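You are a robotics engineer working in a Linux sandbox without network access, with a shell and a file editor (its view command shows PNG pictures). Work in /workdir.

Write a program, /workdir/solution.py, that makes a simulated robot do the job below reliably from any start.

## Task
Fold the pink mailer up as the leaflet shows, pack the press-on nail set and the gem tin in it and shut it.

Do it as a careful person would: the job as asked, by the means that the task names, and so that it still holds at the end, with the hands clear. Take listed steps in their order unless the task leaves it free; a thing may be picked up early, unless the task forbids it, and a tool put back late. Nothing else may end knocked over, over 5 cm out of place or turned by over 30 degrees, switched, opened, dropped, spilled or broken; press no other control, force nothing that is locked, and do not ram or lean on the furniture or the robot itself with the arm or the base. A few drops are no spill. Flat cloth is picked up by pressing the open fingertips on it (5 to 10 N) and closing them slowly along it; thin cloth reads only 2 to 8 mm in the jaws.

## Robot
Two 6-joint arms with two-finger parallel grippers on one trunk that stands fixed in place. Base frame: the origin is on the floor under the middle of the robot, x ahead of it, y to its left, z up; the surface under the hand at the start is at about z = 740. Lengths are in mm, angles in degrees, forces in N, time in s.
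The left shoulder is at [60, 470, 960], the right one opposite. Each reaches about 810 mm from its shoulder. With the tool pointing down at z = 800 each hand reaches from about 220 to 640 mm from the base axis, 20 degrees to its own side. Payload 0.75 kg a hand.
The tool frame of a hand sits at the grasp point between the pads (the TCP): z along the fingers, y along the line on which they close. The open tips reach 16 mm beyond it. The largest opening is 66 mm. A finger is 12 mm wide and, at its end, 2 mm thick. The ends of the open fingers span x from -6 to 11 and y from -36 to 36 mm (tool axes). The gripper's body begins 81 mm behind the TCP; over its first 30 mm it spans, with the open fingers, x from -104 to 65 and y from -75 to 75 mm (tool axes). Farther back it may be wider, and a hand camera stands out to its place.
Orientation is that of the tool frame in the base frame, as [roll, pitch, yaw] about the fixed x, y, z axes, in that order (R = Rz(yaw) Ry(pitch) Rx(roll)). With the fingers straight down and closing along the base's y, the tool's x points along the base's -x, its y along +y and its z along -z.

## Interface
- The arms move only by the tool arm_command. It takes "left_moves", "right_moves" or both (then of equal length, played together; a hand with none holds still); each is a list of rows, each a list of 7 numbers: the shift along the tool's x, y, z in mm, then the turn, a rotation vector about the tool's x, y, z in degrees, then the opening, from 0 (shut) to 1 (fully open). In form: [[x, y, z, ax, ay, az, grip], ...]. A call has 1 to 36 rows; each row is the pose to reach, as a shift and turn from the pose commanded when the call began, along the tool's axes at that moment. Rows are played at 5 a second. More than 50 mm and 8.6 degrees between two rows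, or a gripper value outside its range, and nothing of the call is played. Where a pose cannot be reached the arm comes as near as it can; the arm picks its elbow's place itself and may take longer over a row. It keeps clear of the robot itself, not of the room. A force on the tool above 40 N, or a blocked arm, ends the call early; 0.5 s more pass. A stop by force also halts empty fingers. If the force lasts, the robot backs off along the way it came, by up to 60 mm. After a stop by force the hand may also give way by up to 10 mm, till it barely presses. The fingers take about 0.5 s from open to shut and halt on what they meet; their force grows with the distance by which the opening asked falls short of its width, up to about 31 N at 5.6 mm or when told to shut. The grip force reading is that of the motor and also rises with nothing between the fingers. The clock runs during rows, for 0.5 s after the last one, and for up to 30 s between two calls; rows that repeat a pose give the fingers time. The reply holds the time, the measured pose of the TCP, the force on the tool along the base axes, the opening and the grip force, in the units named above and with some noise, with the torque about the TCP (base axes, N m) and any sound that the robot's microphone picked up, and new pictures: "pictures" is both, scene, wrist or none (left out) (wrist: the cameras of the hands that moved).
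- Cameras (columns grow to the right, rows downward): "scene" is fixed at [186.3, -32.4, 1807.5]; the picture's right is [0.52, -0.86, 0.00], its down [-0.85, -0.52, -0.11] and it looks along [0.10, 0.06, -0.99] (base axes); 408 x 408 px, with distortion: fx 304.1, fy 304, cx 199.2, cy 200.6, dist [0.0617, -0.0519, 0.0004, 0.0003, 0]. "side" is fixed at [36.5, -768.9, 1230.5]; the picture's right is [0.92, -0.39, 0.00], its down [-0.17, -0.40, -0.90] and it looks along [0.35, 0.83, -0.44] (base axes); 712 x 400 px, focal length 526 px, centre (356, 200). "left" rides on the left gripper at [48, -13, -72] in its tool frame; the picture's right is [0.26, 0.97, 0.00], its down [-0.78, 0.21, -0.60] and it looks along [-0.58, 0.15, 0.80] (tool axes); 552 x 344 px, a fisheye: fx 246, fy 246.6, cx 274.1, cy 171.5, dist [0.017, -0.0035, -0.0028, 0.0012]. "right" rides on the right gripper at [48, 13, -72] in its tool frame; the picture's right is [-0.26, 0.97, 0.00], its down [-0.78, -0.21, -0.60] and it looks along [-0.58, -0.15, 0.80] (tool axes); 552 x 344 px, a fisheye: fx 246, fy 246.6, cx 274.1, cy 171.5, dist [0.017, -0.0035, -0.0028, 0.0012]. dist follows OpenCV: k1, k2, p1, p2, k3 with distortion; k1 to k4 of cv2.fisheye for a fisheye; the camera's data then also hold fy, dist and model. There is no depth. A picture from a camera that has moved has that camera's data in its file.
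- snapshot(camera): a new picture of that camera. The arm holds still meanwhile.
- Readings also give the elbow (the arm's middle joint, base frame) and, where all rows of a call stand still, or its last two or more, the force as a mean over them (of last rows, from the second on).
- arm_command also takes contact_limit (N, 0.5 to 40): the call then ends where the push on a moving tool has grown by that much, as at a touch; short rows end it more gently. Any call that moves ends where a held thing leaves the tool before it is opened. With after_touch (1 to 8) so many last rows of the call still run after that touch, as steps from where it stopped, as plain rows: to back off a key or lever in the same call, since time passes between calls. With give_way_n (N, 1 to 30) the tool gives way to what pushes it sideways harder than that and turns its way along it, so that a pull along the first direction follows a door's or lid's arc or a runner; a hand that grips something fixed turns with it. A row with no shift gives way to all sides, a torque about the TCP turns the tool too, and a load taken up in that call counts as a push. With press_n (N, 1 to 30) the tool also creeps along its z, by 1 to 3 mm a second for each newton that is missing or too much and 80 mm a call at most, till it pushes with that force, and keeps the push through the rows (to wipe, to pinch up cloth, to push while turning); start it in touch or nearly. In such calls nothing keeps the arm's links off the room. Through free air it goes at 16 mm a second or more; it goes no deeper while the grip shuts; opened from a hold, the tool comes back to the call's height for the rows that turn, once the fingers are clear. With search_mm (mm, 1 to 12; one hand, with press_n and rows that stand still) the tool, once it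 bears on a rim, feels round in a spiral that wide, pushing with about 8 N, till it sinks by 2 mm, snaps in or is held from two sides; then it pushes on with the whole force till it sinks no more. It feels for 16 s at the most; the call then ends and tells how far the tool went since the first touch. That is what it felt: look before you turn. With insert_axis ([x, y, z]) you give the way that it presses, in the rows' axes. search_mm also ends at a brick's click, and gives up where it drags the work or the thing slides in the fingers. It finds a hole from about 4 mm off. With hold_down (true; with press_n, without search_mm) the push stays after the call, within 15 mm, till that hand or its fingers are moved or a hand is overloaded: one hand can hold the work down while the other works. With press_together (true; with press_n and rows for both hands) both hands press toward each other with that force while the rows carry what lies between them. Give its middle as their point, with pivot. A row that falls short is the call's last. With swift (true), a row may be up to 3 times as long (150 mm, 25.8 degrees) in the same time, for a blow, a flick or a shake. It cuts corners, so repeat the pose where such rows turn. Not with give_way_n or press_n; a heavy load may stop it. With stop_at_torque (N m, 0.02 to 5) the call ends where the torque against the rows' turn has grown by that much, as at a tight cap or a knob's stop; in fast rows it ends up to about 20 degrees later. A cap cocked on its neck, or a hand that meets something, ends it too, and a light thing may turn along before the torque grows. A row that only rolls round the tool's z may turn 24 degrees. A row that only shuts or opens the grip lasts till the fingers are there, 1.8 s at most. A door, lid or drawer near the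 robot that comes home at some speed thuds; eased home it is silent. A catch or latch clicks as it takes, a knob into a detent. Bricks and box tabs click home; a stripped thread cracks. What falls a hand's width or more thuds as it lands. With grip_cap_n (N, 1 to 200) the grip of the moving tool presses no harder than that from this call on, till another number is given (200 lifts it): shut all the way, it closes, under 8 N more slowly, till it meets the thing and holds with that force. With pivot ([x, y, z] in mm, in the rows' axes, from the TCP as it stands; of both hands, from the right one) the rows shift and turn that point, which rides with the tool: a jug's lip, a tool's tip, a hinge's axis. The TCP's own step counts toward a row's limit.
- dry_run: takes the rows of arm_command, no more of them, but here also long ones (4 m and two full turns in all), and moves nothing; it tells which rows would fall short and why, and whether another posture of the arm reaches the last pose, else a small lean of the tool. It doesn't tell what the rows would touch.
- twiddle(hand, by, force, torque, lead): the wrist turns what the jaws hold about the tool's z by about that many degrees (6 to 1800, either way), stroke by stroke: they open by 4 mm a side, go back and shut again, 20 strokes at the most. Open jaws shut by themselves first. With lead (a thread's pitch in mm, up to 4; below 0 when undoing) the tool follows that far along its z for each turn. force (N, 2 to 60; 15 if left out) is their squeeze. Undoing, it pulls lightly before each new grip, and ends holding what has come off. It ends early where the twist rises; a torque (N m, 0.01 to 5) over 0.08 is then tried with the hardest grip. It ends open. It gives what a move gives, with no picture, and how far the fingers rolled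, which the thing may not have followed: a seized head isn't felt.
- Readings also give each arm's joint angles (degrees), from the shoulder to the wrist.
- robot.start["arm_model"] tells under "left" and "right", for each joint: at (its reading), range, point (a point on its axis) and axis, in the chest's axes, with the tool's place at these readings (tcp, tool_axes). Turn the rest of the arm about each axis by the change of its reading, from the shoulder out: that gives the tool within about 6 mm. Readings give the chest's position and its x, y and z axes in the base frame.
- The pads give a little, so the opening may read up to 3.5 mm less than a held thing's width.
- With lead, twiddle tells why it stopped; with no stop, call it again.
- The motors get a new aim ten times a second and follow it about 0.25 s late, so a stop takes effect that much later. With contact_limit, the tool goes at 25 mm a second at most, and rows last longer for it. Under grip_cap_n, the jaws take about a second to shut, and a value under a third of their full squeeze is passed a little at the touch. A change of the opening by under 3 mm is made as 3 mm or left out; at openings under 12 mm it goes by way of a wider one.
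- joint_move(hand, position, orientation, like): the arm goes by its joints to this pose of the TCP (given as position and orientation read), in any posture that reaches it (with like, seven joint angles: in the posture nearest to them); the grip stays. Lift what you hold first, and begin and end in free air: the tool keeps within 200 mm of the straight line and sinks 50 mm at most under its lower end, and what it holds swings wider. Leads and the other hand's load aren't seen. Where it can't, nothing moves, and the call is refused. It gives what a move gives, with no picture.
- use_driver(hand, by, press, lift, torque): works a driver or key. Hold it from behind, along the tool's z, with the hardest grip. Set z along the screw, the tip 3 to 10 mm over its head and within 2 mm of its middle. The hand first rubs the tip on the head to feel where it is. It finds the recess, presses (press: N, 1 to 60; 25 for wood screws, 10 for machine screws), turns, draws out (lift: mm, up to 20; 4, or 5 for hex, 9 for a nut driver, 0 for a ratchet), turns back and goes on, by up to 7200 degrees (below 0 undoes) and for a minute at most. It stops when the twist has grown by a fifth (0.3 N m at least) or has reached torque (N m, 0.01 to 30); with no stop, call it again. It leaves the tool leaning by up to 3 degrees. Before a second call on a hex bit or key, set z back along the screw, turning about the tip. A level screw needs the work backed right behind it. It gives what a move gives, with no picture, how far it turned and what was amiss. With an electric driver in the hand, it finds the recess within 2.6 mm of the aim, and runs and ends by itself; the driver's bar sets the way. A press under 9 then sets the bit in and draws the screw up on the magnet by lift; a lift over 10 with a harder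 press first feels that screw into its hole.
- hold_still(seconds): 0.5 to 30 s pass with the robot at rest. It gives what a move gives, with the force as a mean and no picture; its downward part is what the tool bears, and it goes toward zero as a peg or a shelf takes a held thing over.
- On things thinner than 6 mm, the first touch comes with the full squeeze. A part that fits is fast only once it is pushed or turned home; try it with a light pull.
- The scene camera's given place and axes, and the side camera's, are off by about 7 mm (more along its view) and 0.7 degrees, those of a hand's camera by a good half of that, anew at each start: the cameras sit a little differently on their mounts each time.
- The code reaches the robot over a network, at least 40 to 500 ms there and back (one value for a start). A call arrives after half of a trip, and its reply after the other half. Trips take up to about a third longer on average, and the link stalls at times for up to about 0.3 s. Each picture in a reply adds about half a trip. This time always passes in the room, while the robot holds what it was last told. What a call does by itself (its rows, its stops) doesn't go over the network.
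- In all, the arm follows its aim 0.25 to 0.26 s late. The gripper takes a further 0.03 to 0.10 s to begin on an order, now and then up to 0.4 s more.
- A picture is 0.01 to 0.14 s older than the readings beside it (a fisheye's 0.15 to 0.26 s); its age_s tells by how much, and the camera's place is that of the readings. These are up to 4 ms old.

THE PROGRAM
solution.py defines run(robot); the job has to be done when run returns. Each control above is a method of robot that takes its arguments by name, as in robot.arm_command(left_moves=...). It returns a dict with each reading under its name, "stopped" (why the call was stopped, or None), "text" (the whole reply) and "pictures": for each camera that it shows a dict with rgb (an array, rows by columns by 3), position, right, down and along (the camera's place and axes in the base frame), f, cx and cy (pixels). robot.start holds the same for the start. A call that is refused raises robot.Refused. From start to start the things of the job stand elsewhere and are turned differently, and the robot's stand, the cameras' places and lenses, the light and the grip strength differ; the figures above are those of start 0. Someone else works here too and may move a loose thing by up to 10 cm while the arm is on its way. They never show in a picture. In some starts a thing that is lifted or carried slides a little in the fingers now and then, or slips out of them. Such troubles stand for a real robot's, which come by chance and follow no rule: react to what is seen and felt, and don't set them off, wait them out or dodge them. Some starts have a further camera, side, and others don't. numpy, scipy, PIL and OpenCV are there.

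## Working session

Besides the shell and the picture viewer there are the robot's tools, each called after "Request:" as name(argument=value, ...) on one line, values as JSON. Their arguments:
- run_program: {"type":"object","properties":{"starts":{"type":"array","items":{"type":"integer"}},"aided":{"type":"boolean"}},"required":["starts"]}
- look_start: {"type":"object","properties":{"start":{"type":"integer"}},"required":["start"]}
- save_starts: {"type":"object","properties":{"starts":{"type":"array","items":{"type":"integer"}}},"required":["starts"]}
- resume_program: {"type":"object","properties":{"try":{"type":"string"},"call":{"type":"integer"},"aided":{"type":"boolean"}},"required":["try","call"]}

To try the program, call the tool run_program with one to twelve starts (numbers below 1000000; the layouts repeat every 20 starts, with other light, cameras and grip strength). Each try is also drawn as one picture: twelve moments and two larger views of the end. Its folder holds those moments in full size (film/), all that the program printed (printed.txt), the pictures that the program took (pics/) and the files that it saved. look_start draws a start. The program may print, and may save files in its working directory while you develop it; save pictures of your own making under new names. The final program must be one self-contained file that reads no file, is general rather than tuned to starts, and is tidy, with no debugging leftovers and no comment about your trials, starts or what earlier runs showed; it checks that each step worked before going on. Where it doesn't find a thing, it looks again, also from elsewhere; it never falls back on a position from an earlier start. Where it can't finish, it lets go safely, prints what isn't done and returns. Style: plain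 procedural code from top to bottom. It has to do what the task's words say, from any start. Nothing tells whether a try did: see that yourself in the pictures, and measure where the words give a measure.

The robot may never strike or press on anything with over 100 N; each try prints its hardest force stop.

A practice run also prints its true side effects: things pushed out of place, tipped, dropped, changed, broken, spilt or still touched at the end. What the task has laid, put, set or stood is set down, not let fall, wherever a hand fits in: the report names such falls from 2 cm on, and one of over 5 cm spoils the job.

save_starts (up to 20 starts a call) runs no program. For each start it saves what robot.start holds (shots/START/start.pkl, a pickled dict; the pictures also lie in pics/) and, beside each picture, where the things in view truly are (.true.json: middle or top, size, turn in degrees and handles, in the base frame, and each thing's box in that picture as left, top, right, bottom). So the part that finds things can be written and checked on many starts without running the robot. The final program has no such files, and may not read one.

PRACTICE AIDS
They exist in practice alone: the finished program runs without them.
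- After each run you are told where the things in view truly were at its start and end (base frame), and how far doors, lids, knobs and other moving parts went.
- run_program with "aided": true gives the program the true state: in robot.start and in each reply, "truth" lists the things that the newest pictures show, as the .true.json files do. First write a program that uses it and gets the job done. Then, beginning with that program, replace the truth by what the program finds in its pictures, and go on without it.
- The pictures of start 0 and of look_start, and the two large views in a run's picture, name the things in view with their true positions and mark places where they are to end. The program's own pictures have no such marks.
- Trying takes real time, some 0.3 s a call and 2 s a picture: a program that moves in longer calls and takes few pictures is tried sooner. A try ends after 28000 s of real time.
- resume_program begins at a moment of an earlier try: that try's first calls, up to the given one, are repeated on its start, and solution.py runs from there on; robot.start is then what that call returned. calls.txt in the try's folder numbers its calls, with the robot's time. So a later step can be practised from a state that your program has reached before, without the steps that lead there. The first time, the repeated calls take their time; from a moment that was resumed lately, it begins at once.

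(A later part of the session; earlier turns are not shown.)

```bash
cd /workdir && cat src/e_items.py src/f_fold.py src/g_run.py
```

```text
# ---------------------------------------------------------------- the nail set and the gem tin

WIDTH = {'nail set': 54, 'gem tin': 48}
RADIUS = {'nail set': 52, 'gem tin': 24}
AHEAD = {'nail set': 5, 'gem tin': 1}       # how far beyond an item's middle the fingertips take it


def spot(item):
    """Looks for an item on the table, from the scene camera first and then from the hands."""
    stand_aside()
    found = find_item(take('scene'), item, MIDDLE, 560)
    for y, hand in itertools.product((400, 470, 320, 220), HANDS):
        if found:
            break
        travel(hand, dict(aside(hand), p=V(350, y * SIDE[hand], TABLE + 160)), 150)
        found = find_item(take(hand), item, (350, (y - 100) * SIDE[hand]), 260)
    if not found:
        raise Unfinished(f'the {item} is not to be seen')
    return found


def grip_aim(hand, item, place, heading):
    """The grip across an item that the arm reaches with ease, clear of the robot's stand."""
    options = []
    for yaw in heading + np.arange(0, 360, 180 if item == 'nail set' else 15):
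        aim = aim_at(V(*place, TABLE + 5) + Rz(yaw) @ V(AHEAD[item], 0, 0), Rz(yaw) @ Ry(-15) @ lean(hand, 0, 180), 66)
        q = joints_for(hand, aim)
        housing = (aim['p'] + aim['R'] @ V(-108, 0, -125))[0] - 22
        strain = max(0, 190 - housing) + max(0, abs(q[5]) - 160) + max(0, q[2] - 145) + max(0, 25 - q[4])
        options.append((100 * strain + q[5], aim))
    return min(options, key=lambda option: option[0])[1]


def holds(hand, item):
    return abs(S['reply'][hand + '_opening'] + 1 - WIDTH[item]) < 4


def close_on(hand, aim):
    move(hand, [slowly(dict(aim, gap=0), 1), slowly(dict(aim, gap=0), 5)], grip_cap_n=10)


def pick_up(hand, item, found):
    """Takes an item from the table, looking at it again from right above."""
    for _ in range(2 * TRIES):
        aim = grip_aim(hand, item, *found)
        nearby = np.linalg.norm(aim['p'] - S['aim'][hand]['p']) < 120
        travel(hand, shifted(aim, z=45), 50 if nearby else 130)
        again = find_item(take(hand), item, found[0], 150)
        moved = not again or np.linalg.norm(again[0] - found[0]) > 12 or abs((again[1] - found[1] + 90) % 180 - 90) > 12
        found = again or spot(item)
        if moved:
            continue
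        aim = grip_aim(hand, item, *found)
        move(hand, route(hand, shifted(aim, z=25), 25) + [aim], 12)
        if tip_height(hand) < 12:
            close_on(hand, aim)
            if holds(hand, item):
                return
        move(hand, [slowly(aim, 3), shifted(aim, z=45)], 15, grip_cap_n=200)
    raise Unfinished(f'the {item} cannot be picked up')


def let_go(hand):
    aim = dict(S['aim'][hand], gap=66)
    move(hand, [slowly(aim, 4), shifted(aim, z=60)], 20, grip_cap_n=200)


def make_room(item, middle):
    """Sets an item aside if it lies where the flaps and the hands need the table, to both sides of y = middle."""
    for _ in range(TRIES):
        place, heading = spot(item)
        hand = 'left' if place[1] > 0 else 'right'
        if abs(place[1] - middle) - RADIUS[item] > 258:
            return
        pick_up(hand, item, (place, heading))
        aim = S['aim'][hand]
        goal = dict(aim, p=V(np.clip(aim['p'][0], 310, 380), middle + SIDE[hand] * (285 + RADIUS[item]), aim['p'][2]))
        try:
            move(hand, [shifted(aim, z=12), shifted(goal, z=12), goal], 15, carrying=True)
        except Stopped:
            pass
        let_go(hand)
    raise Unfinished(f'the {item} cannot be moved out of the way')


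def in_box(hand, x, y, z, gap=0):
    """The grip on an item over the floor, leaning clear of the lid and the side wall; z is its lowest edge."""
    roll = Rx(10 * SIDE[hand])
    return at(V(x, y, z + 7.7) + roll @ V(0, 0, 5), roll @ Ry(-15) @ lean(hand, 0, 180), gap)


def put_in(hand, item, y):
    """Carries the held item over the side wall and sets it on the floor, the nail set against the back wall."""
    s = SIDE[hand]
    move(hand, [shifted(S['aim'][hand], z=20)], 15, carrying=True)
    travel(hand, in_box(hand, -10, 250 * s, 15), 25, carrying=True)
    look(OTHER[hand])
    move(hand, [in_box(hand, -10, 190 * s, 78), in_box(hand, -5, y, 78), in_box(hand, 6, y, 78)], carrying=True)
    seen = find_item(take(hand), item, S['aim'][hand]['p'], 70, TABLE + tip_height(hand) + 12)
    if not seen or not holds(hand, item):
        raise Stopped('the item slipped')
    x = 6 + np.clip(1 - in_mailer(seen[0])[0], -8, 8)
    snug = x + (7 if item == 'nail set' else 0)
    move(hand, [in_box(hand, x, y, 76), in_box(hand, x, y, 4), in_box(hand, snug, y, 2), in_box(hand, snug, y, -1)], 10,
         carrying=True)
    gap = WIDTH[item] + 7
    move(hand, [slowly(in_box(hand, snug, y, -1, gap), 4), in_box(hand, snug - 2, y, 15, gap),
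                in_box(hand, 4, y, 80, gap), in_box(hand, -5, y, 85, 66)], 15, grip_cap_n=200)


def lies_inside(hand, item):
    """Looks into the mailer from above; gives the item's place on its floor, or None."""
    travel(hand, in_box(hand, -5, 30 * SIDE[hand], 85, 66), 95)
    seen = find_item(take(hand), item, (fold('x'), fold('y')), 110, TABLE + 20)
    move(hand, [shifted(S['aim'][hand], -10, 190 * SIDE[hand], 20)])
    return in_mailer(seen[0]) if seen and np.all(abs(in_mailer(seen[0])) < (45, 75)) else None


def pack(item):
    for _ in attempts(lambda: item in S['packed'], f'the {item} is not in the mailer'):
        found = spot(item)
        hand = 'left' if found[0][1] > 0 else 'right'
        pick_up(hand, item, found)
        put_in(hand, item, 35 * SIDE[hand])
        place = lies_inside(hand, item)
        if place is not None:
            S['packed'][item] = place
        look(*HANDS)


# ---------------------------------------------------------------- holding the mailer down

def hold(hand, aim, push, height=110):
    travel(hand, shifted(aim, -10 * (fold('back') > 60), 0, 22), height)
    move(hand, [aim, dict(aim, force=V(0, 0, -push))], 10)


def release(hand, out=0, up=60):
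    aim, x = S['aim'][hand], -10 * (fold('back') > 60)
    move(hand, [slowly(shifted(aim), 4), shifted(aim, x, 0, 20), shifted(aim, x, out * SIDE[hand], up)], 20)


def hold_card(hand, x, y, R, push):
    hold(hand, at((x, y * SIDE[hand], 4), R), push)


def hold_floor(hand):
    hold_card(hand, 15, 32, lean(hand, 30, 0), 22)


def look_level(holder, **expected):
    """Looks with the floor held down, as the half-creased blank may rock over onto its lid."""
    hold_floor(holder)
    look(OTHER[holder], **expected)
    release(holder, 60)


def hold_flap(hand):
    hold_card(hand, -22, 136, lean(hand, 42, 0), 22)


def over_wall(hand, tilt):
    return Ry(-10) @ lean(hand, tilt, 180)


def on_wall(hand, z, gap):
    """Both fingers laid across the top of the side wall, or of its ears."""
    R = lean(hand, 61, 82, 82)
    return at(V(0, 85 * SIDE[hand], z) - R @ V(9.3, 0, -15), R, gap)


def catch_edge(hand, edge, push, lift, attempt, height):
    """Sets a fingertip on the table beside an edge, presses its pad on the edge and starts it upward."""
    out = 7 + 2 * attempt
    travel(hand, edge(0, out=out, up=14), height)
    move(hand, [edge(0, out=out, up=-3)], 4)
    level = tip_height(hand) - 1
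    against(hand, [dict(edge(0, push=push, up=level - 2), rows=6, stuck=True),
                   slowly(edge(0, push=push, up=level + 4, lift=lift), 9)], 6, 0.5)
    return level


# ---------------------------------------------------------------- the front and the back wall

def lever_up(hand, attempt):
    """Lifts the blank by its front edge about the back crease."""
    def edge(angle, out=0, push=0, up=0, lift=0):
        p = V(51.5, 30 * SIDE[hand], 1.5 + up) + Ry(angle) @ V(-162.5 - out, 0, -0.5)
        return at(p, Ry(-9) @ lean(hand, 0, -90), 66, Ry(angle) @ V(push, 0, lift), (-1, 0, 0))

    push = 10 + attempt
    level = catch_edge(hand, edge, push, 1.5, attempt, 60)
    against(hand, [edge(angle, 0, push, level, 1.5) for angle in [*range(3, 30, 2), *range(32, 54, 3)]], 9, 0.5)
    against(hand, [edge(44, 0, 4), edge(36, 0, 2), edge(28), edge(22, 20), edge(28, 25)], 12, 0.5)


def behind_lid(hand, back, front=0, off=0, push=0, reach=170):
    """Shut fingers behind the lid, reach from the back crease; front turns it all about the front crease."""
    total = front + back
    depth = ramp(total, (10, 24), (50, 16), (90, 10), (120, 5), (135, 1)) + off
    p, normal = on('back', {'back': back}, (51.5 + reach, SIDE[hand] * ramp(total, (100, 58), (130, 50)), -depth))
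    crease = PANELS['front'][1]
    R = lean(hand, ramp(total, (20, 57), (60, 62), (100, 62), (135, 30)), 90, ramp(total, (50, 90), (120, 102)))
    return at(crease + Ry(-front) @ (p - crease), R, 0, Ry(-front) @ normal * push)


def get_behind_lid(hand):
    aim = behind_lid(hand, fold('back') + 0.6 * fold('lid') - 0.07 * fold('back'), off=4)
    travel(hand, shifted(aim, y=85 * SIDE[hand]), 100)
    move(hand, [aim], 15)


def leave_lid(hand, aims):
    move(hand, aims + [shifted(aims[-1], y=100 * SIDE[hand])], 25)


def behind_front(hand, angle, push=0, force=0, out=0):
    """The near fingertip's pad behind the front wall."""
    back = ramp(angle, (50, 12), (140, 10))
    R, t = frames({'front': angle})['front']
    edge = R @ V(-111, SIDE[hand] * ramp(angle, (50, 30), (110, 45)), 0) + t
    down = Ry(-back) @ V(0, 0, -1) if angle < 90 - back else R[:, 0]
    return at(edge + down * ramp(angle, (30, 7.5), (60, 13.5), (150, 13.5), (158, 11.5)) - V(out, 0, 0),
              Ry(-back) @ lean(hand, ramp(angle, (40, 0), (110, 22)), -90), ramp(angle, (110, 66), (140, 40)),
              R @ V(push, 0, force), (-1, 0, 0))


def push_front(hand, top):
    """Bends the front wall to top and lets it spring back."""
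    first = max(10, fold('front') - 4)
    travel(hand, behind_front(hand, first, out=14), 110)
    forces = (10, 1), (14, 3), (140, 3.5), (146, 4), (152, 8), (164, 10)
    aims = [behind_front(hand, angle, ramp(angle, (25, 6), (55, 0)), ramp(angle, *forces) if top > 120 else 1)
            for angle in sweep(first, top, 4)]
    against(hand, [slowly(aims[0], 5), *aims[1:]], 6, 0.5)
    last = behind_front(hand, 76, out=12)
    against(hand, [behind_front(hand, angle) for angle in sweep(top - 12, 80, 10)] + [last, shifted(last, z=50)], 15, 0.5)


def overbend_back(hand, top):
    """Bends the back wall over the floor, the fingers moving down the lid toward the crease."""
    def push(angle):
        reach = ramp(angle, (110, 170), (120, 160), (128, 120), (134, 85), (138, 68), (146, 64))
        aim = behind_lid(hand, angle, push=max(160 / reach, ramp(angle, (138, 0), (146, 9), (153, 12), (160, 13))),
                         reach=reach)
        return dict(aim, force=aim['force'] - Rz(fold('yaw')) @ V(2 * (angle > 140), 0, 0))

    get_behind_lid(hand)
    move(hand, [push(angle) for angle in [*sweep(fold('back'), 110, 7), 120, 128, 134, 138]], 17)
    move(hand, [push(angle) for angle in (146, 153, top, top)], 6)
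    leave_lid(hand, [behind_lid(hand, angle, reach=reach) for angle, reach in
                     ((150, 64), (138, 68), (128, 120), (118, 160), (100, 170), (75, 170))])


def start_creases(lid_hand):
    """Bends both cross creases a little, so that a finger gets under the lid and under the front wall."""
    front_hand = OTHER[lid_hand]
    for attempt in attempts(lambda: fold('back') > 10, 'the back crease does not bend'):
        hold_card(lid_hand, 78, 30, lean(lid_hand, 28, 0), 22)
        look(front_hand)
        lever_up(front_hand, attempt)
        release(lid_hand, 60)
        look_level(lid_hand, back=16, front=0)
    for attempt in attempts(lambda: fold('front') > 8, 'the front crease does not bend'):
        hold_card(front_hand, -78, 30, Ry(-8) @ lean(front_hand, 25, 90), 20)
        look(lid_hand)
        back, top = fold('back'), 58 + 6 * attempt
        get_behind_lid(lid_hand)
        move(lid_hand, [behind_lid(lid_hand, back, angle, push=1) for angle in sweep(4, top, 4)], 20)
        leave_lid(lid_hand, [behind_lid(lid_hand, back, angle) for angle in sweep(top - 8, 6, 8)])
        release(front_hand, 60)
        look_level(lid_hand, back=18, front=14)


def raise_front(hand):
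    hold_floor(OTHER[hand])
    look(hand)
    for attempt in attempts(lambda: fold('front') > 82, 'the front wall does not stay up'):
        push_front(hand, 164 + 2 * attempt)
        look(hand, front=90, left_front_ear=-38, right_front_ear=-38)
    release(OTHER[hand], 60, 100)


def raise_back(hand):
    holder = OTHER[hand]
    hold_card(holder, -8, 30, Ry(-8) @ lean(holder, 22, 180), 20)
    look(hand)
    for _ in attempts(lambda: fold('back') > 33, 'the back wall does not rise'):
        get_behind_lid(hand)
        move(hand, [behind_lid(hand, angle, push=1) for angle in sweep(fold('back'), 106, 6)], 20)
        leave_lid(hand, [behind_lid(hand, angle) for angle in sweep(96, 36, 8)])
        look(hand, back=44, lid=3)
    release(holder, 0, 100)
    hold_flap(holder)
    look(hand)
    for attempt in attempts(lambda: fold('back') > 82, 'the back wall does not stay up'):
        overbend_back(hand, 160 + 3 * attempt)
        look(hand, back=92, front=82, left_back_ear=-32, right_back_ear=-32)
    release(holder, 60)


def stand_upright(hand):
    """Nudges the front and the back wall to where they stand square."""
    hold_flap(OTHER[hand])
    look(hand)
    for attempt in attempts(lambda: fold('back') > 86, 'the back wall does not stand square'):
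        get_behind_lid(hand)
        move(hand, [behind_lid(hand, angle, push=0.5) for angle in sweep(fold('back'), 104 + 6 * attempt, 5)], 20)
        leave_lid(hand, [behind_lid(hand, angle) for angle in (96, 88, 80)])
        look(hand, back=91)
    for attempt in attempts(lambda: fold('front') > 86, 'the front wall does not stand square'):
        push_front(hand, 96 + 6 * attempt)
        look(hand, front=92)
    release(OTHER[hand], 60)


# ---------------------------------------------------------------- the ears and the side walls

def behind_ear(hand, wall, angle, off=0, push=1.1):
    """Shut fingers on the outside of an ear."""
    if wall == 'back':
        x, y = 79.5, ramp(angle, (0, 111), (60, 122))
        R = lean(hand, 57, 180, ramp(angle, (0, 100), (60, 86), (165, 72)))
    else:
        x, y = -79.5, ramp(angle, (-40, 122), (0, 115), (60, 122))
        R = lean(hand, ramp(angle, (-40, 48), (0, 54)), 0, ramp(angle, (0, 92), (60, 94), (165, 108)))
    depth = ramp(angle, (-40, 44), (-15, 23), (0, 15), (30, 8), (60, 5), (90, 3), (120, 4), (165, 5)) + off
    name = f'{hand} {wall} ear'
    p, normal = on(name, {wall: fold(wall), name: angle}, (x, y * SIDE[hand], -depth))
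    return at((*p[:2], max(p[2], 26)), R, 0, normal * push)


def fold_ears(hand):
    hold_flap(OTHER[hand])
    look(hand)
    for wall in ('back', 'front'):
        name = f'{hand} {wall} ear'
        for _ in attempts(lambda: fold(name) > 65, f'the {name} does not stay in'):
            first = max(-40, fold(name) - 3)
            start = behind_ear(hand, wall, first, 8, 0)
            travel(hand, backed(start, 45), 90)
            move(hand, [start], 15)
            move(hand, [behind_ear(hand, wall, angle) for angle in sweep(first, 165, 9)])
            aims = [behind_ear(hand, wall, angle, push=0) for angle in range(155, 70, -15)]
            move(hand, aims + [backed(aims[-1], 60)])
            look(hand, **{name: 89, wall: 78})
    release(OTHER[hand], 60)


def lift_flap(hand, attempt):
    """Picks a side flap off the table and bends it up, so that it stays raised."""
    s = SIDE[hand]

    def edge(angle, out=0, push=0, up=0, lift=0, deep=0, gap=66):
        c, n = cs(angle)
        p = (ramp(angle, (40, -24), (80, -12)), s * (88.3 + (123.7 + out) * c - 0.16 * deep), 1 + (123.7 + out) * n + up - deep)
        return at(p, Ry(-ramp(angle, (30, 0), (70, 10))) @ lean(hand, 9, 180), gap,
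                  V(0, -s * c, -n) * push + V(0, -s * n, c) * lift, (0, s, 0))

    push = 8 + attempt
    level = catch_edge(hand, edge, push, 1, attempt, 90)
    against(hand, [edge(angle, 0, push, level, 1) for angle in range(4, 43, 3)], 9, 0.5)
    against(hand, [edge(36, 0, 3), edge(28), edge(20, 6), edge(13, 10, deep=16, gap=50)], 12, 0.5)
    against(hand, [edge(angle, lift=1.2, deep=16, gap=50) for angle in range(13, 86, 6)], 15, 0.5)
    move(hand, [edge(angle, deep=16, gap=50) for angle in (75, 60, 45, 32)]
         + [edge(32, 10, gap=50), edge(32, 10, deep=-70, gap=50)])


def roll_over(hand):
    """Stands the raised flap up, folds it over the ears and pinches its inner wall against the outer one."""
    s = SIDE[hand]
    outer, top, inner = (f'{hand} {name}' for name in ('outer wall', 'wall top', 'inner wall'))

    def behind(angle, push=1, out=0):
        c, n = cs(angle)
        p = V(-2, s * (88.3 + 124 * c), 124 * n) + Rx(-12 * s) @ V(0, s * (13 + out), -24)
        return at(p, over_wall(hand, 12), 0, V(0, -s * n, c) * push)

    def upon(bend):
        folds = {outer: 91, top: min(bend, 88), inner: max(0, bend - 88)}
        p, normal = on(inner, folds, (-2, s * 190.1, -ramp(bend, (0, 7), (40, 3), (90, 1), (130, 0))))
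        gap = bend * 50 / 60 if bend < 60 else min(66, 90 - s * p[1] + ramp(bend, (90, 10), (130, 4)))
        return at(p, over_wall(hand, ramp(bend, (0, 12), (60, 5), (110, 5), (170, 0))), gap, 1.5 * normal, (0, -s, 0))

    def pinch(y, z, gap):
        return at((2, s * y, z), over_wall(hand, 0), gap, finger=(0, -s, 0))

    first = min(45, fold(outer))
    travel(hand, behind(first, 0, 10), 135)
    move(hand, [behind(angle) for angle in sweep(first, 90, 9)])
    move(hand, [upon(bend) for bend in (10, 20, 30, 40, 50, 60, 75, 90, 100, 110, 120)]
         + [pinch(48, 35, 45), pinch(52, 9, 39)], 10)
    move(hand, [slowly(pinch(90 - gap, 10, gap), 2) for gap in (32, 25, 18, 12, 7, 7)])
    move(hand, [slowly(pinch(72, 10, 28), 4), pinch(72, 90, 28), pinch(190, 110, 28)])


def fold_side(hand, other_done):
    """Makes one double side wall and presses its tab home."""
    holder = OTHER[hand]
    outer, top, inner = (f'{hand} {name}' for name in ('outer wall', 'wall top', 'inner wall'))
    hold_card(holder, 0, 28, over_wall(holder, 17), 20)
    look(hand)
    for attempt in attempts(lambda: fold(outer) > 25, f'the {hand} flap does not rise'):
        lift_flap(hand, attempt)
        look(hand, **{outer: 40, top: 5})
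    release(holder, 0, 130)
    look(hand)
    hold(holder, *((on_wall(holder, 61.5, 40), 10) if other_done else (on_wall(holder, 57, 62), 7)), 120)
    look(hand)
    for _ in attempts(lambda: fold(top) + fold(inner) > 150, f'the {hand} wall does not stay folded'):
        roll_over(hand)
        look(hand, **{outer: 90, top: 88, inner: 90})
    for attempt in attempts(lambda: S['clicks'] > other_done, f'the {hand} tab does not click home'):
        hold(hand, on_wall(hand, 61.5, 40), 12 + 4 * attempt, 120)
        release(hand, 60, 50)
    release(holder, 60, 50)
    look(*HANDS, **{outer: 90, top: 92, inner: 87})


# ---------------------------------------------------------------- the lid

def flank_on(name, folds, point, overhang, R, off):
    """Where the near fingertip is when its finger lies behind a panel that reaches overhang up the finger."""
    p, normal = on(name, folds, (*point, 0))
    which = -np.sign(R[0, 1])
    depth = max(normal @ R @ V(x, y, -up) for up in (0, overhang) for y in (0, which * (4 + 0.375 * up))
                for x in (-5 - 0.49 * up, 5 + 0.29 * up))
    return p - normal * (depth + off), normal


def bend_against_lid(hand, bend, top, away):
    """Folds a flap of the lid to top, closing the fingers on it and the lid, and lets it spring back."""
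    start = bend(0, off=8)
    travel(hand, backed(start, away), 120)
    move(hand, [start], 15)
    against(hand, [bend(angle, True) for angle in [*sweep(0, top, 11), top]], 10, 0.95)
    last = bend(0.5 * top, off=12)
    against(hand, [bend(angle) for angle in sweep(top - 18, 0.53 * top, 18)] + [last, backed(last, away + 10)], 20, 0.95)


def fold_tuck(hand):
    holder = OTHER[hand]

    def bend(angle, pushing=False, off=0):
        back = ramp(angle, (0, 5), (30, 26), (60, 38), (90, 34), (135, 12))
        reach = ramp(angle, (40, 35), (90, 40))
        R = Ry(-back) @ lean(hand, ramp(angle, (0, 36), (50, 15), (90, 15), (135, 30)), 90)
        p, normal = flank_on('tuck', dict(UPRIGHT, tuck=angle), (210 + reach, -22 * SIDE[hand]), (53 - reach) * 1.25, R, off)
        p[0] -= pushing * ramp(angle, (0, 0), (20, 6), (60, 6), (100, 0))
        gap = np.clip((55 - p[0]) / cs(back)[0], 0, 66) * ramp(angle, (30, 0), (70, 1))
        return at(p, R, gap, pushing * normal * ramp(angle, (0, 1), (10, 5), (110, 5), (130, 2)), (-1, 0, 0))

    pinch = at((51.5, 48 * SIDE[holder], 124), lean(holder, 72, -90), 40)
    travel(holder, backed(pinch, 110), 120)
    move(holder, [pinch, slowly(dict(pinch, gap=0), 5)], 15)
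    look(hand)
    for attempt in attempts(lambda: fold('tuck') > 62, 'the tuck flap does not stay folded'):
        bend_against_lid(hand, bend, 135 + 4 * attempt, 50)
        move(hand, [shifted(S['aim'][hand], y=190 * SIDE[hand])])
        look(hand, tuck=74, lid=0)
    move(holder, [slowly(pinch, 3), backed(pinch, 140)], 20)
    look(*HANDS)


def fold_wing(hand):
    holder, name = OTHER[hand], hand + ' wing'

    def bend(angle, pushing=False, off=0):
        heading = ramp(angle, (0, 88), (30, 68), (60, 60), (90, 64), (130, 84))
        reach = ramp(angle, (40, 31), (120, 37))
        R = lean(hand, 58, -90, heading)
        p, normal = flank_on(name, {**UPRIGHT, name: angle}, (155.7, SIDE[hand] * (77 + reach)), (50 - reach) * 1.15, R, off)
        p[0] -= pushing * ramp(angle, (0, 0), (20, 5), (60, 4), (100, 0))
        gap = np.clip((55 - p[0]) / cs(heading)[1], 0, 66) * ramp(angle, (30, 0), (70, 1))
        return at(p, R, gap, pushing * normal * ramp(angle, (0, 1), (10, 3), (110, 3), (130, 0)), (-1, 0, 0))

    R = lean(holder, 58, -90)
    rest = at(V(-14, 87 * SIDE[holder], 61.5) - R @ V(-10.9, 0, -12), R, 44)
    travel(holder, shifted(rest, 0, 80 * SIDE[holder], 25), 90)
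    hold(holder, rest, 18, 0)
    look(hand)
    for attempt in attempts(lambda: fold(name) > 78, f'the {name} does not stay folded'):
        bend_against_lid(hand, bend, 158 + 3 * attempt, 80)
        look(hand, **{name: 86, 'lid': 0})
    release(holder, 100, 40)
    look(*HANDS)


def shut(hand):
    """Takes the lid's front edge between the fingertips, leads the tuck flap in and presses the lid down."""
    holder = OTHER[hand]

    def lead(lid, tuck, off=0, wider=0, push=0):
        folds = dict(UPRIGHT, lid=lid, tuck=tuck)
        back = Ry(-ramp(lid, (0, 10), (66, 28)))
        across, down, along = back[:, 0], -back[:, 2], frames(folds)['lid'][0][:, 0]
        near, edge = on('tuck', folds, (239, 0, -1 - off))[0], on('lid', folds, (210, 0, 0))[0]
        far = edge + along * ((near - edge) @ down) / (along @ down)
        gap = max((far - near) @ across, (edge - near) @ across) + off
        return at(near + across * gap, back @ lean(hand, ramp(lid, (0, 25), (40, 12)), 90), min(66, gap + wider),
                  (0, 0, -push), (1, 0, 0))

    def press(lid, push):
        p, normal = on('lid', dict(UPRIGHT, lid=lid), (186.7, 0, -1))
        return at(p, Ry(-28) @ lean(hand, 12, 90), 66, normal * push, (1, 0, 0))

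    hold(holder, at((-5, 87.5 * SIDE[holder], 63), lean(holder, 40, 0)), 15, 90)
    look(hand)
    start = lead(0, fold('tuck'), off=8)
    travel(hand, backed(start, 45), 200)
    move(hand, [start], 15)
    move(hand, [lead(lid, tuck, push=ramp(lid, (0, 2), (5, 5), (20, 1))) for lid, tuck in
                ((0, 80), (5, 92), (12, 104), (18, 110), (25, 113), (35, 113), (45, 113), (53, 113), (60, 112), (66, 110))], 8)
    move(hand, [slowly(lead(66, 110, wider=40, push=1), 4), press(70, 1.5), press(76, 1.5), press(82, 1.5),
                press(90, 3), slowly(press(91, 10), 4)], 7)
    release(hand, 60)
    release(holder, 60)
    look(*HANDS, lid=90, tuck=90, left_wing=90, right_wing=90)


# ---------------------------------------------------------------- the job

def attempts(done, complaint):
    """Counts the attempts at a step till done() holds."""
    for attempt in range(TRIES):
        if done():
            return
        yield attempt
    if not done():
        raise Unfinished(complaint)


def back_off():
    """Takes both hands away from the work the way that their fingers came."""
    for _ in range(TRIES):
        try:
            opened = {hand: dict(aim, gap=min(66, S['reply'][hand + '_opening'] + 8)) for hand, aim in S['aim'].items()}
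            go({hand: [slowly(shifted(aim), 4), backed(aim, 60), shifted(backed(aim, 60), z=40)]
                for hand, aim in opened.items()}, 15, grip_cap_n=200)
            return stand_aside()
        except Stopped:
            pass


def persist(step, *arguments):
    """Does a step; if a move is stopped, backs off, looks at what it has left and starts the step again."""
    for _ in range(TRIES):
        try:
            return step(*arguments)
        except Stopped as stop:
            reason = stop
            back_off()
            look(*HANDS)
    raise Unfinished(f'the hands keep being stopped ({reason})')


def run(robot):
    begin(robot)
    try:
        persist(lay_out)
        lid_hand = S['lid hand']
        persist(start_creases, lid_hand)
        persist(raise_front, OTHER[lid_hand])
        persist(raise_back, lid_hand)
        persist(drag, WORKPLACE)
        for hand in HANDS:
            persist(fold_ears, hand)
        persist(stand_upright, lid_hand)
        persist(fold_side, 'left', False)
        persist(fold_side, 'right', True)
        for item in WIDTH:
            persist(pack, item)
        persist(fold_tuck, 'right')
        for hand in HANDS:
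            persist(fold_wing, hand)
        persist(shut, 'right')
        print('The mailer is folded, packed and shut.')
    except (Unfinished, Stopped, robot.Refused) as trouble:
        print(f'The job is not finished: {trouble}.')
        back_off()
```

```bash
cd /workdir && cat dev.py && cat lg && cat mk && cat an.py && ls && ls runs 2>/dev/null | tail -20
```

```text
# ================================================================ development harness
import pickle, copy, glob, traceback, time
np.set_printoptions(precision=1, suppress=True, linewidth=200)
D = {'n': 0, 'log': [], 'T': {}, 'marks': []}
def log(*a):
    with open('log.txt', 'a') as f: print(*a, file=f)
def fm(v, d=0): return '(' + ' '.join('%.*f' % (d, x) for x in v) + ')'
TN = {'front': 'front wall', 'back': 'back wall', 'lid': 'lid', 'tuck': 'tuck flap'}
def tname(n): return 'pink mailer ' + TN.get(n, n.replace('wing', 'lid wing'))
def short(n): return ''.join(w[0] for w in n.split()) + ('i' if 'wing' in n else '')
def state(): return copy.deepcopy({k: v for k, v in S.items() if k not in ('robot', 'reply')})
class Spy:
    def __init__(s, robot): s.r = robot; s.start = robot.start; s.Refused = robot.Refused
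    def __getattr__(s, name):
        def f(**kw):
            r = getattr(s.r, name)(**kw); D['n'] += 1
            for t in r.get('truth') or []: D['T'][t['name']] = t
            D['log'].append((name, dict(n=D['n'], S=state(), kw=kw), r))
            if r.get('stopped'): log(D['n'], 'STOP', r['stopped'][:110])
            for l in r['text'].split('\n'):
                if 'out of reach' in l: log(D['n'], 'SHORT', l[:10], l[58:130]); break
                if 'heard' in l: log(D['n'], l)
            return r
        return f
def truth_line():
    T = D['T']; f = S['fit']; m = T.get('pink mailer')
    if not m: return fm([f['x'], f['y'], f['yaw']]) + ' ' + ' '.join('%s=%.0f' % (short(n), f[n]) for n in S['bent'])
    o = fm([f['x'], f['y'], f['yaw']]) + 'e' + fm([f['x'] - m['centre'][0], f['y'] - m['centre'][1], f['yaw'] - m['yaw'] - 90], 1) + (' TILT%d' % m['tilt'] if m['tilt'] else '')
    for n in PANELS:
        t = T.get(tname(n))
        if t and (abs(t['now'] - f.get(n, 0)) > 3 or n in D.get('show', ())): o += ' %s=%.0f/%.0f' % (short(n), f.get(n, 0), t['now'])
    return o
def wrap(name, after):
    inner = globals()[name]
    def f(*a, **k):
        r = inner(*a, **k); after(r, *a, **k); return r
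    globals()[name] = f
def _measure(r, views, expected):
    D['show'] = list(expected); log(D['n'], 'see' if r else 'LOST', ''.join(v['camera'][0] for v in views), truth_line(), 'd%.2f' % doubt(views, S['fit']))
def _learn(r, view):
    if not r or D.get('verbose'): log(D['n'], 'learn', view['camera'], r)
def _cal(r, *a):
    log(D['n'], 'cal', truth_line(), *[c[0] + fm(errors(S['fit'], c)[:6 if c == 'scene' else 18], 1) for c in ('scene',) + HANDS])
wrap('measure', _measure); wrap('learn', _learn); wrap('calibrate', _cal)
def mark(tag):
    D['marks'].append((tag, D['n'], state())); log(D['n'], '##', tag, 't=%.0f' % S['reply']['time'])
def restore(robot, run, n):
    d = pickle.load(open(glob.glob('/workdir/runs/%s/marks.pkl' % run)[0], 'rb'))
    S.update([m for m in d if m[1] == n][-1][2]); S['robot'] = robot; S['reply'] = robot.start; D['n'] = n
real_run = globals().get('run')
def run(robot):
    spy = Spy(robot); D['log'].append(('start', dict(n=0), robot.start))
    for t in robot.start.get('truth') or []: D['T'][t['name']] = t
    try: (globals().get('main') or real_run)(spy)
    except Exception: log(traceback.format_exc()[-900:])
    pickle.dump(D['log'], open('log.pkl', 'wb')); pickle.dump(D['marks'], open('marks.pkl', 'wb'))
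def _persist(step, *a):
    mark(step.__name__ + ' ' + ' '.join(map(str, a))); return real_persist(step, *a)
real_persist = persist; persist = _persist
def _item(r, view, item, near, within, top=TABLE + 17):
    t = [t for k, t in D['T'].items() if item in k and 'goal' not in k]
    if t: log(D['n'], 'item', view['camera'][0], item[:4], fm(t[0]['centre']), r and 'e' + fm(r[0] - t[0]['centre'][:2], 1) + ('a%.0f' % ((r[1] - t[0]['yaw'] + 90) % 180 - 90) if item == 'nail set' else ''))
wrap('find_item', _item)
_print = print
def print(*a, **k):
    if not k: log('PRINT', *a)
    _print(*a, **k)
def restore_at(robot, run, n):
    l = pickle.load(open('/workdir/runs/%s/log.pkl' % run, 'rb'))
    k = [i for i, e in enumerate(l) if e[1]['n'] == n][0]
    S.update(l[k][1]['S']); 
    if k + 1 < len(l) and l[k][0] == 'snapshot':
        for key in ('fit', 'bent', 'spread'): S[key] = l[k + 1][1]['S'][key]
    S['robot'] = robot; S['reply'] = robot.start; D['n'] = n
def tipnow(h):
    p, R = true_pose(h, joints(h, *read_pose(h)), S['fit']); return p + R @ TIPS
def tell(tag=''):
    MR, Mt = placing(S['fit'])
    log(D['n'], tag, *['%s%s e%s F%s g%.0f' % (h[0], fm(MR.T @ (tipnow(h) - Mt)), fm(MR.T @ (tipnow(h) - S['aim'][h]['p']), 1), fm(MR.T @ S['reply'][h + '_force']), S['reply'][h + '_opening']) for h in HANDS])
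#!/usr/bin/env python3
import sys,glob,re
drop=sys.argv[2] if len(sys.argv)>2 and sys.argv[2] else 'NOTHING'
first=int(sys.argv[3]) if len(sys.argv)>3 else 0
for d in sorted(glob.glob('/workdir/runs/%s*'%(sys.argv[1]+('' if '_' in sys.argv[1] else '_start')))):
    print('==',d.split('/')[-1]); out=[]; last=None
    for l in open(d+'/log.txt'):
        l=l.rstrip(); l=re.sub(r' s\(.*','',l); l=re.sub(r'\(the readings are from.*|stopped in |\(1 is at the shoulder\)| on the tool passed its limit','',l)
        n=l.split(' ')[0]
        if re.search(drop,l) or (n.isdigit() and int(n)<first) or re.match(r'\s+[~^]+$',l): continue
        k=re.sub(r'[\d.]+','',l)[:52] if 'SHORT' in l else None
        if k and k==last: out[-1][1]+=1; continue
        last=k; out.append([l[:200],1])
    if len(out)>70: out=out[:40]+[['...',1]]+out[-30:]
    for l,n in out: print(l+(' x%d'%n if n>1 else ''))
#!/bin/sh
cat src/*.py dev.py $1 > solution.py
import pickle, glob, sys, numpy as np
from tools import *
np.set_printoptions(precision=1, suppress=True, linewidth=200)
src=''.join(open(f).read() for f in sorted(glob.glob('/workdir/src/*.py')))
exec(src)
def L(run,s): return pickle.load(open('/workdir/runs/%03d_start%d/log.pkl'%(run,s),'rb'))
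def use(e):
    S.clear(); S.update(e[1]['S']); S['reply']=e[2]
def tipnow(h,e):
    use(e); p,R=true_pose(h,joints(h,*read_pose(h)),S['fit']); return p+R@TIPS,R
def show(log,a,b,mailer=False):
    for e in log[a:b+1]:
        if e[0]!='arm_command': print(e[1]['n'],e[0]); continue
        r=e[2]; o='%d t%.0f'%(e[1]['n'],r['time'])
        for h in HANDS:
            p,R=tipnow(h,e); A=S['aim'][h]; MR,Mt=placing(S['fit']) if mailer else (np.eye(3),V(0,0,740))
            o+=' |%s%2d aim%s err%s F%s g%.0f'%(h[0],len(e[1]['kw'].get(h+'_moves',[])),np.round(MR.T@(A['p']-Mt)).astype(int),MR.T@(p-A['p']),np.round(MR.T@r[h+'_force']).astype(int),r[h+'_opening'])
        print(o, r['stopped'] or '')
an.py
cal0.py
dev.py
e1.py
e10.py
e11.py
e12.py
e13.py
e14.py
e15.py
e16.py
e17.py
e18.py
e19.py
e2.py
e20.py
e21.py
e22.py
e23.py
e24.py
e25.py
e26.py
e27.py
e28.py
e29.py
e3.py
e30.py
e31.py
e32.py
e33.py
e34.py
e35.py
e36.py
e37.py
e38.py
e39.py
e4.py
e40.py
e5.py
e6.py
e7.py
ed.py
fake.py
fit0.py
fit3.pkl
g.py
geom.py
jt.py
kin.py
lg
lib0.py
lib1.py
lib2.py
lib3.py
lib4.py
lib5.py
lib6.py
mail.py
mk
outl.npz
outl.py
p1.py
p2.py
p3.py
p4.py
pics
q1.py
runs
shots
solution.py
src
start0
stiff.py
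t.png
tail.py
tools.py
v
vw.py
x1.py
x2.py
040_start18
041_start18
042_start18
043_start18
044_start18
045_start18
046_start18
047_start11
047_start13
047_start5
047_start7
048_start11
049_start11
049_start5
050_start5
051_start11
051_start5
052_start5
053_start11
053_start5
```

```bash
cd /workdir && cat lib5.py && cat e31.py e32.py
```

```text
def hinged(x0, a, p):
    """point p of the blank turned by a about the cross crease at x0 (positive lifts the lid's end)"""
    c = V(x0, 0, 1.5); return Ry(-a) @ (V(*p) - c) + c
def lever(h, a, out=0, P=0, dz=0, U=0):
    return W(hinged(51.5, -a, (-111 - out, side(h) * 30, 1)) + V(0, 0, dz), Ry(-9) @ lean(h, 90, 0, -90), 1, -SG[h], F=Ry(a) @ V(P, 0, U))
def wing(h, b, a=0, gap=0, F=0, y=112, t=55):
    """shut fingers under the lid's wing; b: back crease, a: front crease"""
    p = hinged(-51.5, a, on('lid', {'back': b}, (170, side(h) * y, -np.interp(a + b, [30, 90], [20, 8]) - gap)))
    return W(p, lean(h, 90, t, 90), 0, F=Ry(-a - b) @ V(0, 0, F))
def fpush(h, a, r=44, P=0, F=0, y=None):
    Rw, t = panel('front', {'front': a})
    p = Rw @ V(-111, side(h) * (y or np.interp(a, [50, 110], [30, 45])), 0) + t; T = np.interp(a, [50, 140], [12, 10])
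    d = (59.5 - r) * (V(cs(T)[1], 0, -cs(T)[0]) if a < 90 - T else Rw[:, 0])
    return W(p + d, Ry(-T) @ lean(h, 90, np.interp(a, [40, 110], [0, 22]), -90), np.interp(a, [110, 140], [1, 0.6]), -SG[h], F=Rw @ V(P, 0, F))
def unhold(h, out=(0, 0, 0), up=60):
    a = S['aim'][h]; go(**{h: [dict(shifted(a, (0, 0, 0)), n=4), shifted(a, (0, 0, 15)), shifted(a, V(0, 0, up) + out)]}, step=20)
def away(h, x=0, y=200, z=120, tilt=20):
    go(**{h: over(h, W((x, side(h) * y, z), lean(h, 90, tilt), 0), z)}, step=45, astep=8)
def pick_edge(h, e, P, U, z=60):
    """e(out, P, dz, U): the fingertip at the edge"""
    go(**{h: over(h, e(7, 0, 14, 0), z)}, step=40, astep=8)
    go(**{h: [e(7, 0, -3, 0)]}, step=4); z0 = tip(h)[2] - 1; log('down', tip(h))
    against(h, [dict(e(0, P, z0 - 2, 0), n=6, stuck=1)], k=0.5); log('edge', tip(h))
    against(h, [dict(e(0, P, z0 + 4, U), n=9)], k=0.5); log('up', tip(h)); return z0
def hold(h, x, y, R, F=14, z=60, g=0, above=15):
    w = W((x, y, 4), R, g)
    go(**{h: over(h, shifted(w, (0, 0, above)), z)}, step=40, astep=8)
    go(**{h: [w, pushing(w, (0, 0, -F))]}, step=10)
def fpush(h, a, r=44, P=0, F=0, out=0):
    Rw, t = panel('front', {'front': a})
    p = Rw @ V(-111, side(h) * np.interp(a, [50, 110], [30, 45]), 0) + t; T = np.interp(a, [50, 140], [12, 10])
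    d = (59.5 - r) * (V(cs(T)[1], 0, -cs(T)[0]) if a < 90 - T else Rw[:, 0])
    return W(p + d - V(out, 0, 0), Ry(-T) @ lean(h, 90, np.interp(a, [40, 110], [0, 22]), -90), np.interp(a, [110, 140], [1, 0.6]), -SG[h], F=Rw @ V(P, 0, F))
def tk(h, b, a=0, gap=0, F=0, u=170, t=None):
    """shut fingers behind the lid, u from the back crease; b: back crease, a: front crease"""
    c = a + b; t = t or np.interp(c, [20, 60, 100, 135], [57, 62, 62, 30])
    p = hinged(-51.5, a, on('lid', {'back': b}, (51.5 + u, side(h) * np.interp(c, [100, 130], [58, 50]), np.interp(c, [10, 50, 90, 120, 135], [-24, -16, -10, -5, -1]) - gap)))
    return W(p, lean(h, np.interp(c, [50, 120], [90, 102]), t, 90), 0, F=Ry(-c) @ V(0, 0, F))
def ear(h, wall, a, e, gap=0, F=1.1, r=35, u=24):
    s = side(h); k = 1 if wall == 'back' else -1; name = (wall[0] + 'ear', s); A = {wall: a, name: e}
    if k > 0: R = lean(h, np.interp(e, [0, 60, 165], [100, 85, 60]), np.interp(e, [60, 165], [45, 38]), 180)
    else: R = lean(h, np.interp(e, [0, 60, 165], [96, 98, 110]), np.interp(e, [-20, 40, 120, 165], [22, 40, 45, 35]), 90)
    return W(on(name, A, (k * (51.5 + u), s * (85 + r), -np.interp(e, [-40, 0, 60, 110], [22, 10, 5, 3]) - gap)), R, 0, F=panel(name, A)[0][:, 2] * F)
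def ear(h, wall, a, e, gap=0, F=1.1):
    s = side(h); k = 1 if wall == 'back' else -1; name = (wall[0] + 'ear', s); A = {wall: a, name: e}; E = [-40, -15, 0, 30, 60, 90, 120, 165]
    if k > 0: R = lean(h, np.interp(e, [0, 60, 165], [100, 86, 72]), 57, 180); r = np.interp(e, [0, 60], [26, 36]); d = np.interp(e, E, [46, 22, 13, 7, 5, 3, 4, 5]); u = 30
    else: R = lean(h, np.interp(e, [0, 60], [95, 90]), 21, 180); r = np.interp(e, [-40, 0, 60, 120], [32, 27, 33, 38]); d = np.interp(e, E, [25, 17, 14, 13, 9, 6, 11, 14]); u = 28
    return W(on(name, A, (k * (51.5 + u), s * (85 + r), -d - gap)), R, 0, F=panel(name, A)[0][:, 2] * F)
def fold_ear(h, wall, top=165):
    a = ang(wall + ' wall'); e0 = max(-40, ang('%s %s ear' % (h, wall))); w = ear(h, wall, a, e0, 8, 0)
    go(**{h: over(h, backed(w, 45), 90)}, step=40, astep=8); go(**{h: [w]}, step=15); last = e0
    for e in (30, 110, top):
        go(**{h: [ear(h, wall, a, b) for b in np.linspace(last, e, 8)[1:]]}); see('%s ear %d' % (wall, e), 'scene', h=h); last = e
    look('side', h)
    go(**{h: [ear(h, wall, a, b, F=0) for b in range(top - 10, 70, -15)]}); go(**{h: [backed(S['aim'][h], 60)]}); see('left', 'scene', h=h)
def flap_hold(h): hold(h, -22, side(h) * 136, lean(h, 90, 42, 0), F=22, z=100); sync(); st('hold')
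def ear(h, wall, a, e, gap=0, F=1.1):
    s = side(h); k = 1 if wall == 'back' else -1; name = (wall[0] + 'ear', s); A = {wall: a, name: e}; E = [-40, -15, 0, 30, 60, 90, 120, 165]
    r = np.interp(e, [0, 60], [26, 37])
    if k > 0: R = lean(h, np.interp(e, [0, 60, 165], [100, 86, 72]), 57, 180); d = np.interp(e, E, [46, 22, 13, 7, 5, 3, 4, 5])
    else: R = lean(h, np.interp(e, [0, 60, 120, 165], [102, 96, 95, 106]), np.interp(e, [-40, 0], [48, 55]), 180); d = np.interp(e, E, [38, 23, 17, 8, 6, 3, 5, 5]); r = np.interp(e, [-40, 0, 60], [34, 28, 37])
    return W(on(name, A, (k * (51.5 + 28), s * (85 + r), -d - gap)), R, 0, F=panel(name, A)[0][:, 2] * F)
def hemR(h, t): return Ry(-15) @ lean(h, 90, t, 180)
def floor_hold(h, F=20): hold(h, -12, side(h) * 30, hemR(h, 20), F=F, z=110); sync(); st('hold')
def sflap(h, a, out=0, P=0, dz=0, U=0):
    """the outer pad on the free edge of the side flap"""
    s = side(h); c, n = cs(a); r = 123.7 + out
    return W((-24, s * (88.3 + r * c), 1 + r * n + dz), lean(h, 90, 9, 180), 1, SG[h], F=V(0, -s * c, -n) * P + V(0, -s * n, c) * U)
def raise_flap(h, a, F=1):
    """shut fingers behind the side flap, their flank on its free edge"""
    s = side(h); c, n = cs(a); t = np.interp(a, [20, 60, 90], [30, 24, 15]); L = np.interp(a, [15, 40], [14, 22]); R = hemR(h, t)
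    m = V(0, s * cs(t)[0], -cs(t)[1])
    return W(V(-8, s * (88.3 + 124 * c), 124 * n) + V(0, -s * cs(t)[1], -cs(t)[0]) * L + m * (4 + 0.375 * L), R, 0, F=V(0, -s * n, c) * F)
def hem(h, b, r=40, gap=None, F=1.5):
    """the inner fingertip on the inner wall, folded by b in all"""
    s = side(h); A = {('outer', s): 91, ('top', s): min(b, 88), ('inner', s): b - min(b, 88)}
    p = on(('inner', s), A, (-8, s * (154.1 + r), -np.interp(b, [0, 40, 90, 130], [12, 6, 1, 0]))); t = np.interp(b, [0, 60, 110, 170], [15, 5, 5, 0])
    gap = gap or (np.interp(b, [0, 60], [0, 50]) if b < 60 else min(66, 90 - s * p[1] + np.interp(b, [90, 130, 170], [10, 4, 0])))
    return W(p, hemR(h, t), gap / 66, -SG[h], F=panel(('inner', s), A)[0][:, 2] * F * (b < 130))
def hemR(h, t): return Ry(-10) @ lean(h, 90, t, 180)
def floor_hold(h, F=20): hold(h, 2, side(h) * 30, hemR(h, 20), F=F, z=110); sync(); st('hold')
def sflap(h, a, out=0, P=0, dz=0, U=0, deep=0, g=1):
    """the outer pad on the free edge of the side flap"""
    s = side(h); c, n = cs(a); r = 123.7 + out
    return W((np.interp(a, [40, 80], [-24, -12]), s * (88.3 + r * c - 0.16 * deep), 1 + r * n + dz - deep), Ry(-np.interp(a, [30, 70], [0, 10])) @ lean(h, 90, 9, 180), g, SG[h], F=V(0, -s * c, -n) * P + V(0, -s * n, c) * U)
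def raise_flap(h, a, F=1, out=0):
    """shut fingers behind the side flap, their flank on its free edge"""
    s = side(h); c, n = cs(a); t = 12; L = 24; m = V(0, s * cs(t)[0], -cs(t)[1])
    return W(V(-2, s * (88.3 + 124 * c), 124 * n) + V(0, -s * cs(t)[1], -cs(t)[0]) * L + m * (4 + 0.375 * L + out), hemR(h, t), 0, F=V(0, -s * n, c) * F)
def hem(h, b, r=36, gap=None, F=1.5):
    """the inner fingertip on the inner wall, folded by b in all"""
    s = side(h); A = {('outer', s): 91, ('top', s): min(b, 88), ('inner', s): b - min(b, 88)}
    p = on(('inner', s), A, (-2, s * (154.1 + r), -np.interp(b, [0, 40, 90, 130], [7, 3, 1, 0]))); t = np.interp(b, [0, 60, 110, 170], [12, 5, 5, 0])
    gap = gap or (np.interp(b, [0, 60], [0, 50]) if b < 60 else min(66, 90 - s * p[1] + np.interp(b, [90, 130, 170], [10, 4, 0])))
    return W(p, hemR(h, t), gap / 66, -SG[h], F=panel(('inner', s), A)[0][:, 2] * F * (b < 130))
def roller(h, z, gap, F=0, t=61, L=16):
    R = lean(h, 90, t, 90); d = V(5 + 0.286 * L, 0, -L)
    return W(V(0, side(h) * 85, z) - R @ d, R, gap / 66, F=(0, 0, -F))
def floor_hold(h, F=20): hold(h, 0, side(h) * 28, hemR(h, 17), F=F, z=120); sync(); st('hold')
def roller(h, z, gap, F=0, t=61, L=15):
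    R = lean(h, 82, t, 82); d = V(5 + 0.286 * L, 0, -L)
    return W(V(0, side(h) * 85, z) - R @ d, R, gap / 66, F=(0, 0, -F))
def lift_flap(h):
    P = 8; z0 = pick_edge(h, lambda out, P, dz, U: sflap(h, 0, out, P, dz, U), P, 1, 90)
    against(h, [sflap(h, a, 0, P, z0, 1) for a in range(4, 43, 3)], 9, k=0.5); see('lifted', h, h=h)
    against(h, [sflap(h, 36, 0, 3), sflap(h, 28), sflap(h, 20, 6), sflap(h, 13, 10, deep=16, g=0.75)], 12, k=0.5); see('left', h, h=h)
    against(h, [sflap(h, a, 0, U=1.2, deep=16, g=0.75) for a in range(13, 86, 6)], 15, k=0.5); see('raised', h, 'scene', h=h)
    go(**{h: [sflap(h, a, deep=16, g=0.75) for a in (75, 60, 45)] + [sflap(h, 42, 10, deep=0, g=0.75), sflap(h, 42, 10, deep=-40, g=0.75)]}); see('rest', h, h=h)
def clamp(h, y, z, gap):
    """the inner fingertip at y, z"""
    return W((2, side(h) * y, z), hemR(h, 0), gap / 66, -SG[h])
def sounds():
    for tag, s, r in S['log']:
        for l in r['text'].split('\n') if 'text' in r and tag != 'snapshot' else []:
            if 'click' in l or 'thud' in l or 'sound' in l: log('SOUND', s['n'], l)
def rest_on(h, z, gap, F):
    go(**{h: over(h, roller(h, z + 16, gap), 120)}, step=40, astep=8); go(**{h: [roller(h, z, gap), dict(roller(h, z - 1, gap, F), n=4)]}, step=10); see('on', h, 'scene', h=h); sync()
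def do_hem(h):
    go(**{h: over(h, raise_flap(h, 45, 0, 10), 130)}); go(**{h: [raise_flap(h, a) for a in range(45, 92, 9)]}); see('a90', h, h=h)
    go(**{h: [hem(h, b) for b in (10, 20, 30, 40, 50, 60, 75, 90, 100, 110, 120)] + [clamp(h, 48, 35, 45), clamp(h, 52, 9, 39)]}, step=10); see('low', h, h=h)
    go(**{h: [dict(clamp(h, 90 - g, 10, g), n=2) for g in (32, 25, 18, 12, 7, 7)]}); see('pinch %.1f %.1f' % (S['r'][h + '_opening'], S['r'][h + '_finger_force']), h, h=h)
    go(**{h: [dict(clamp(h, 72, 10, 28), n=4), clamp(h, 72, 90, 28)]}); see('out', h, 'scene', h=h)
def main(robot):
    init(robot,(36,109)); h='right'
    unhold('left',(0,0,40)); flap_hold('left')
    go(right=[tk(h,a,F=1) for a in np.linspace(ang('back wall'),110,10)],step=20); see('b110')
    go(right=[tk(h,b,F=160/u,u=u) for b,u in ((120,160),(128,120),(134,85),(138,68))],step=15); see('b138',h,'scene')
    for b,F in ((146,9),(153,12),(160,13)):
        w=tk(h,b,F=F,u=64); go(right=[dict(w,F=w['F']+V(-2,0,0))],step=6); see('b%d'%b)
    look('side'); go(right=[tk(h,b,u=u) for b,u in ((150,64),(138,68),(128,120),(118,160),(100,170),(75,170))],step=25); go(right=[backed(S['aim'][h],100)]); see('rest',h,'scene','side')
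    fold_ear(h,'back'); fold_ear(h,'front')
def main(robot):
    init(robot,(37,148)); h='right'
    fold_ear(h,'front')
    unhold('left',(0,0,60)); flap_hold('right'); h='left'
    fold_ear(h,'back'); fold_ear(h,'front')
```

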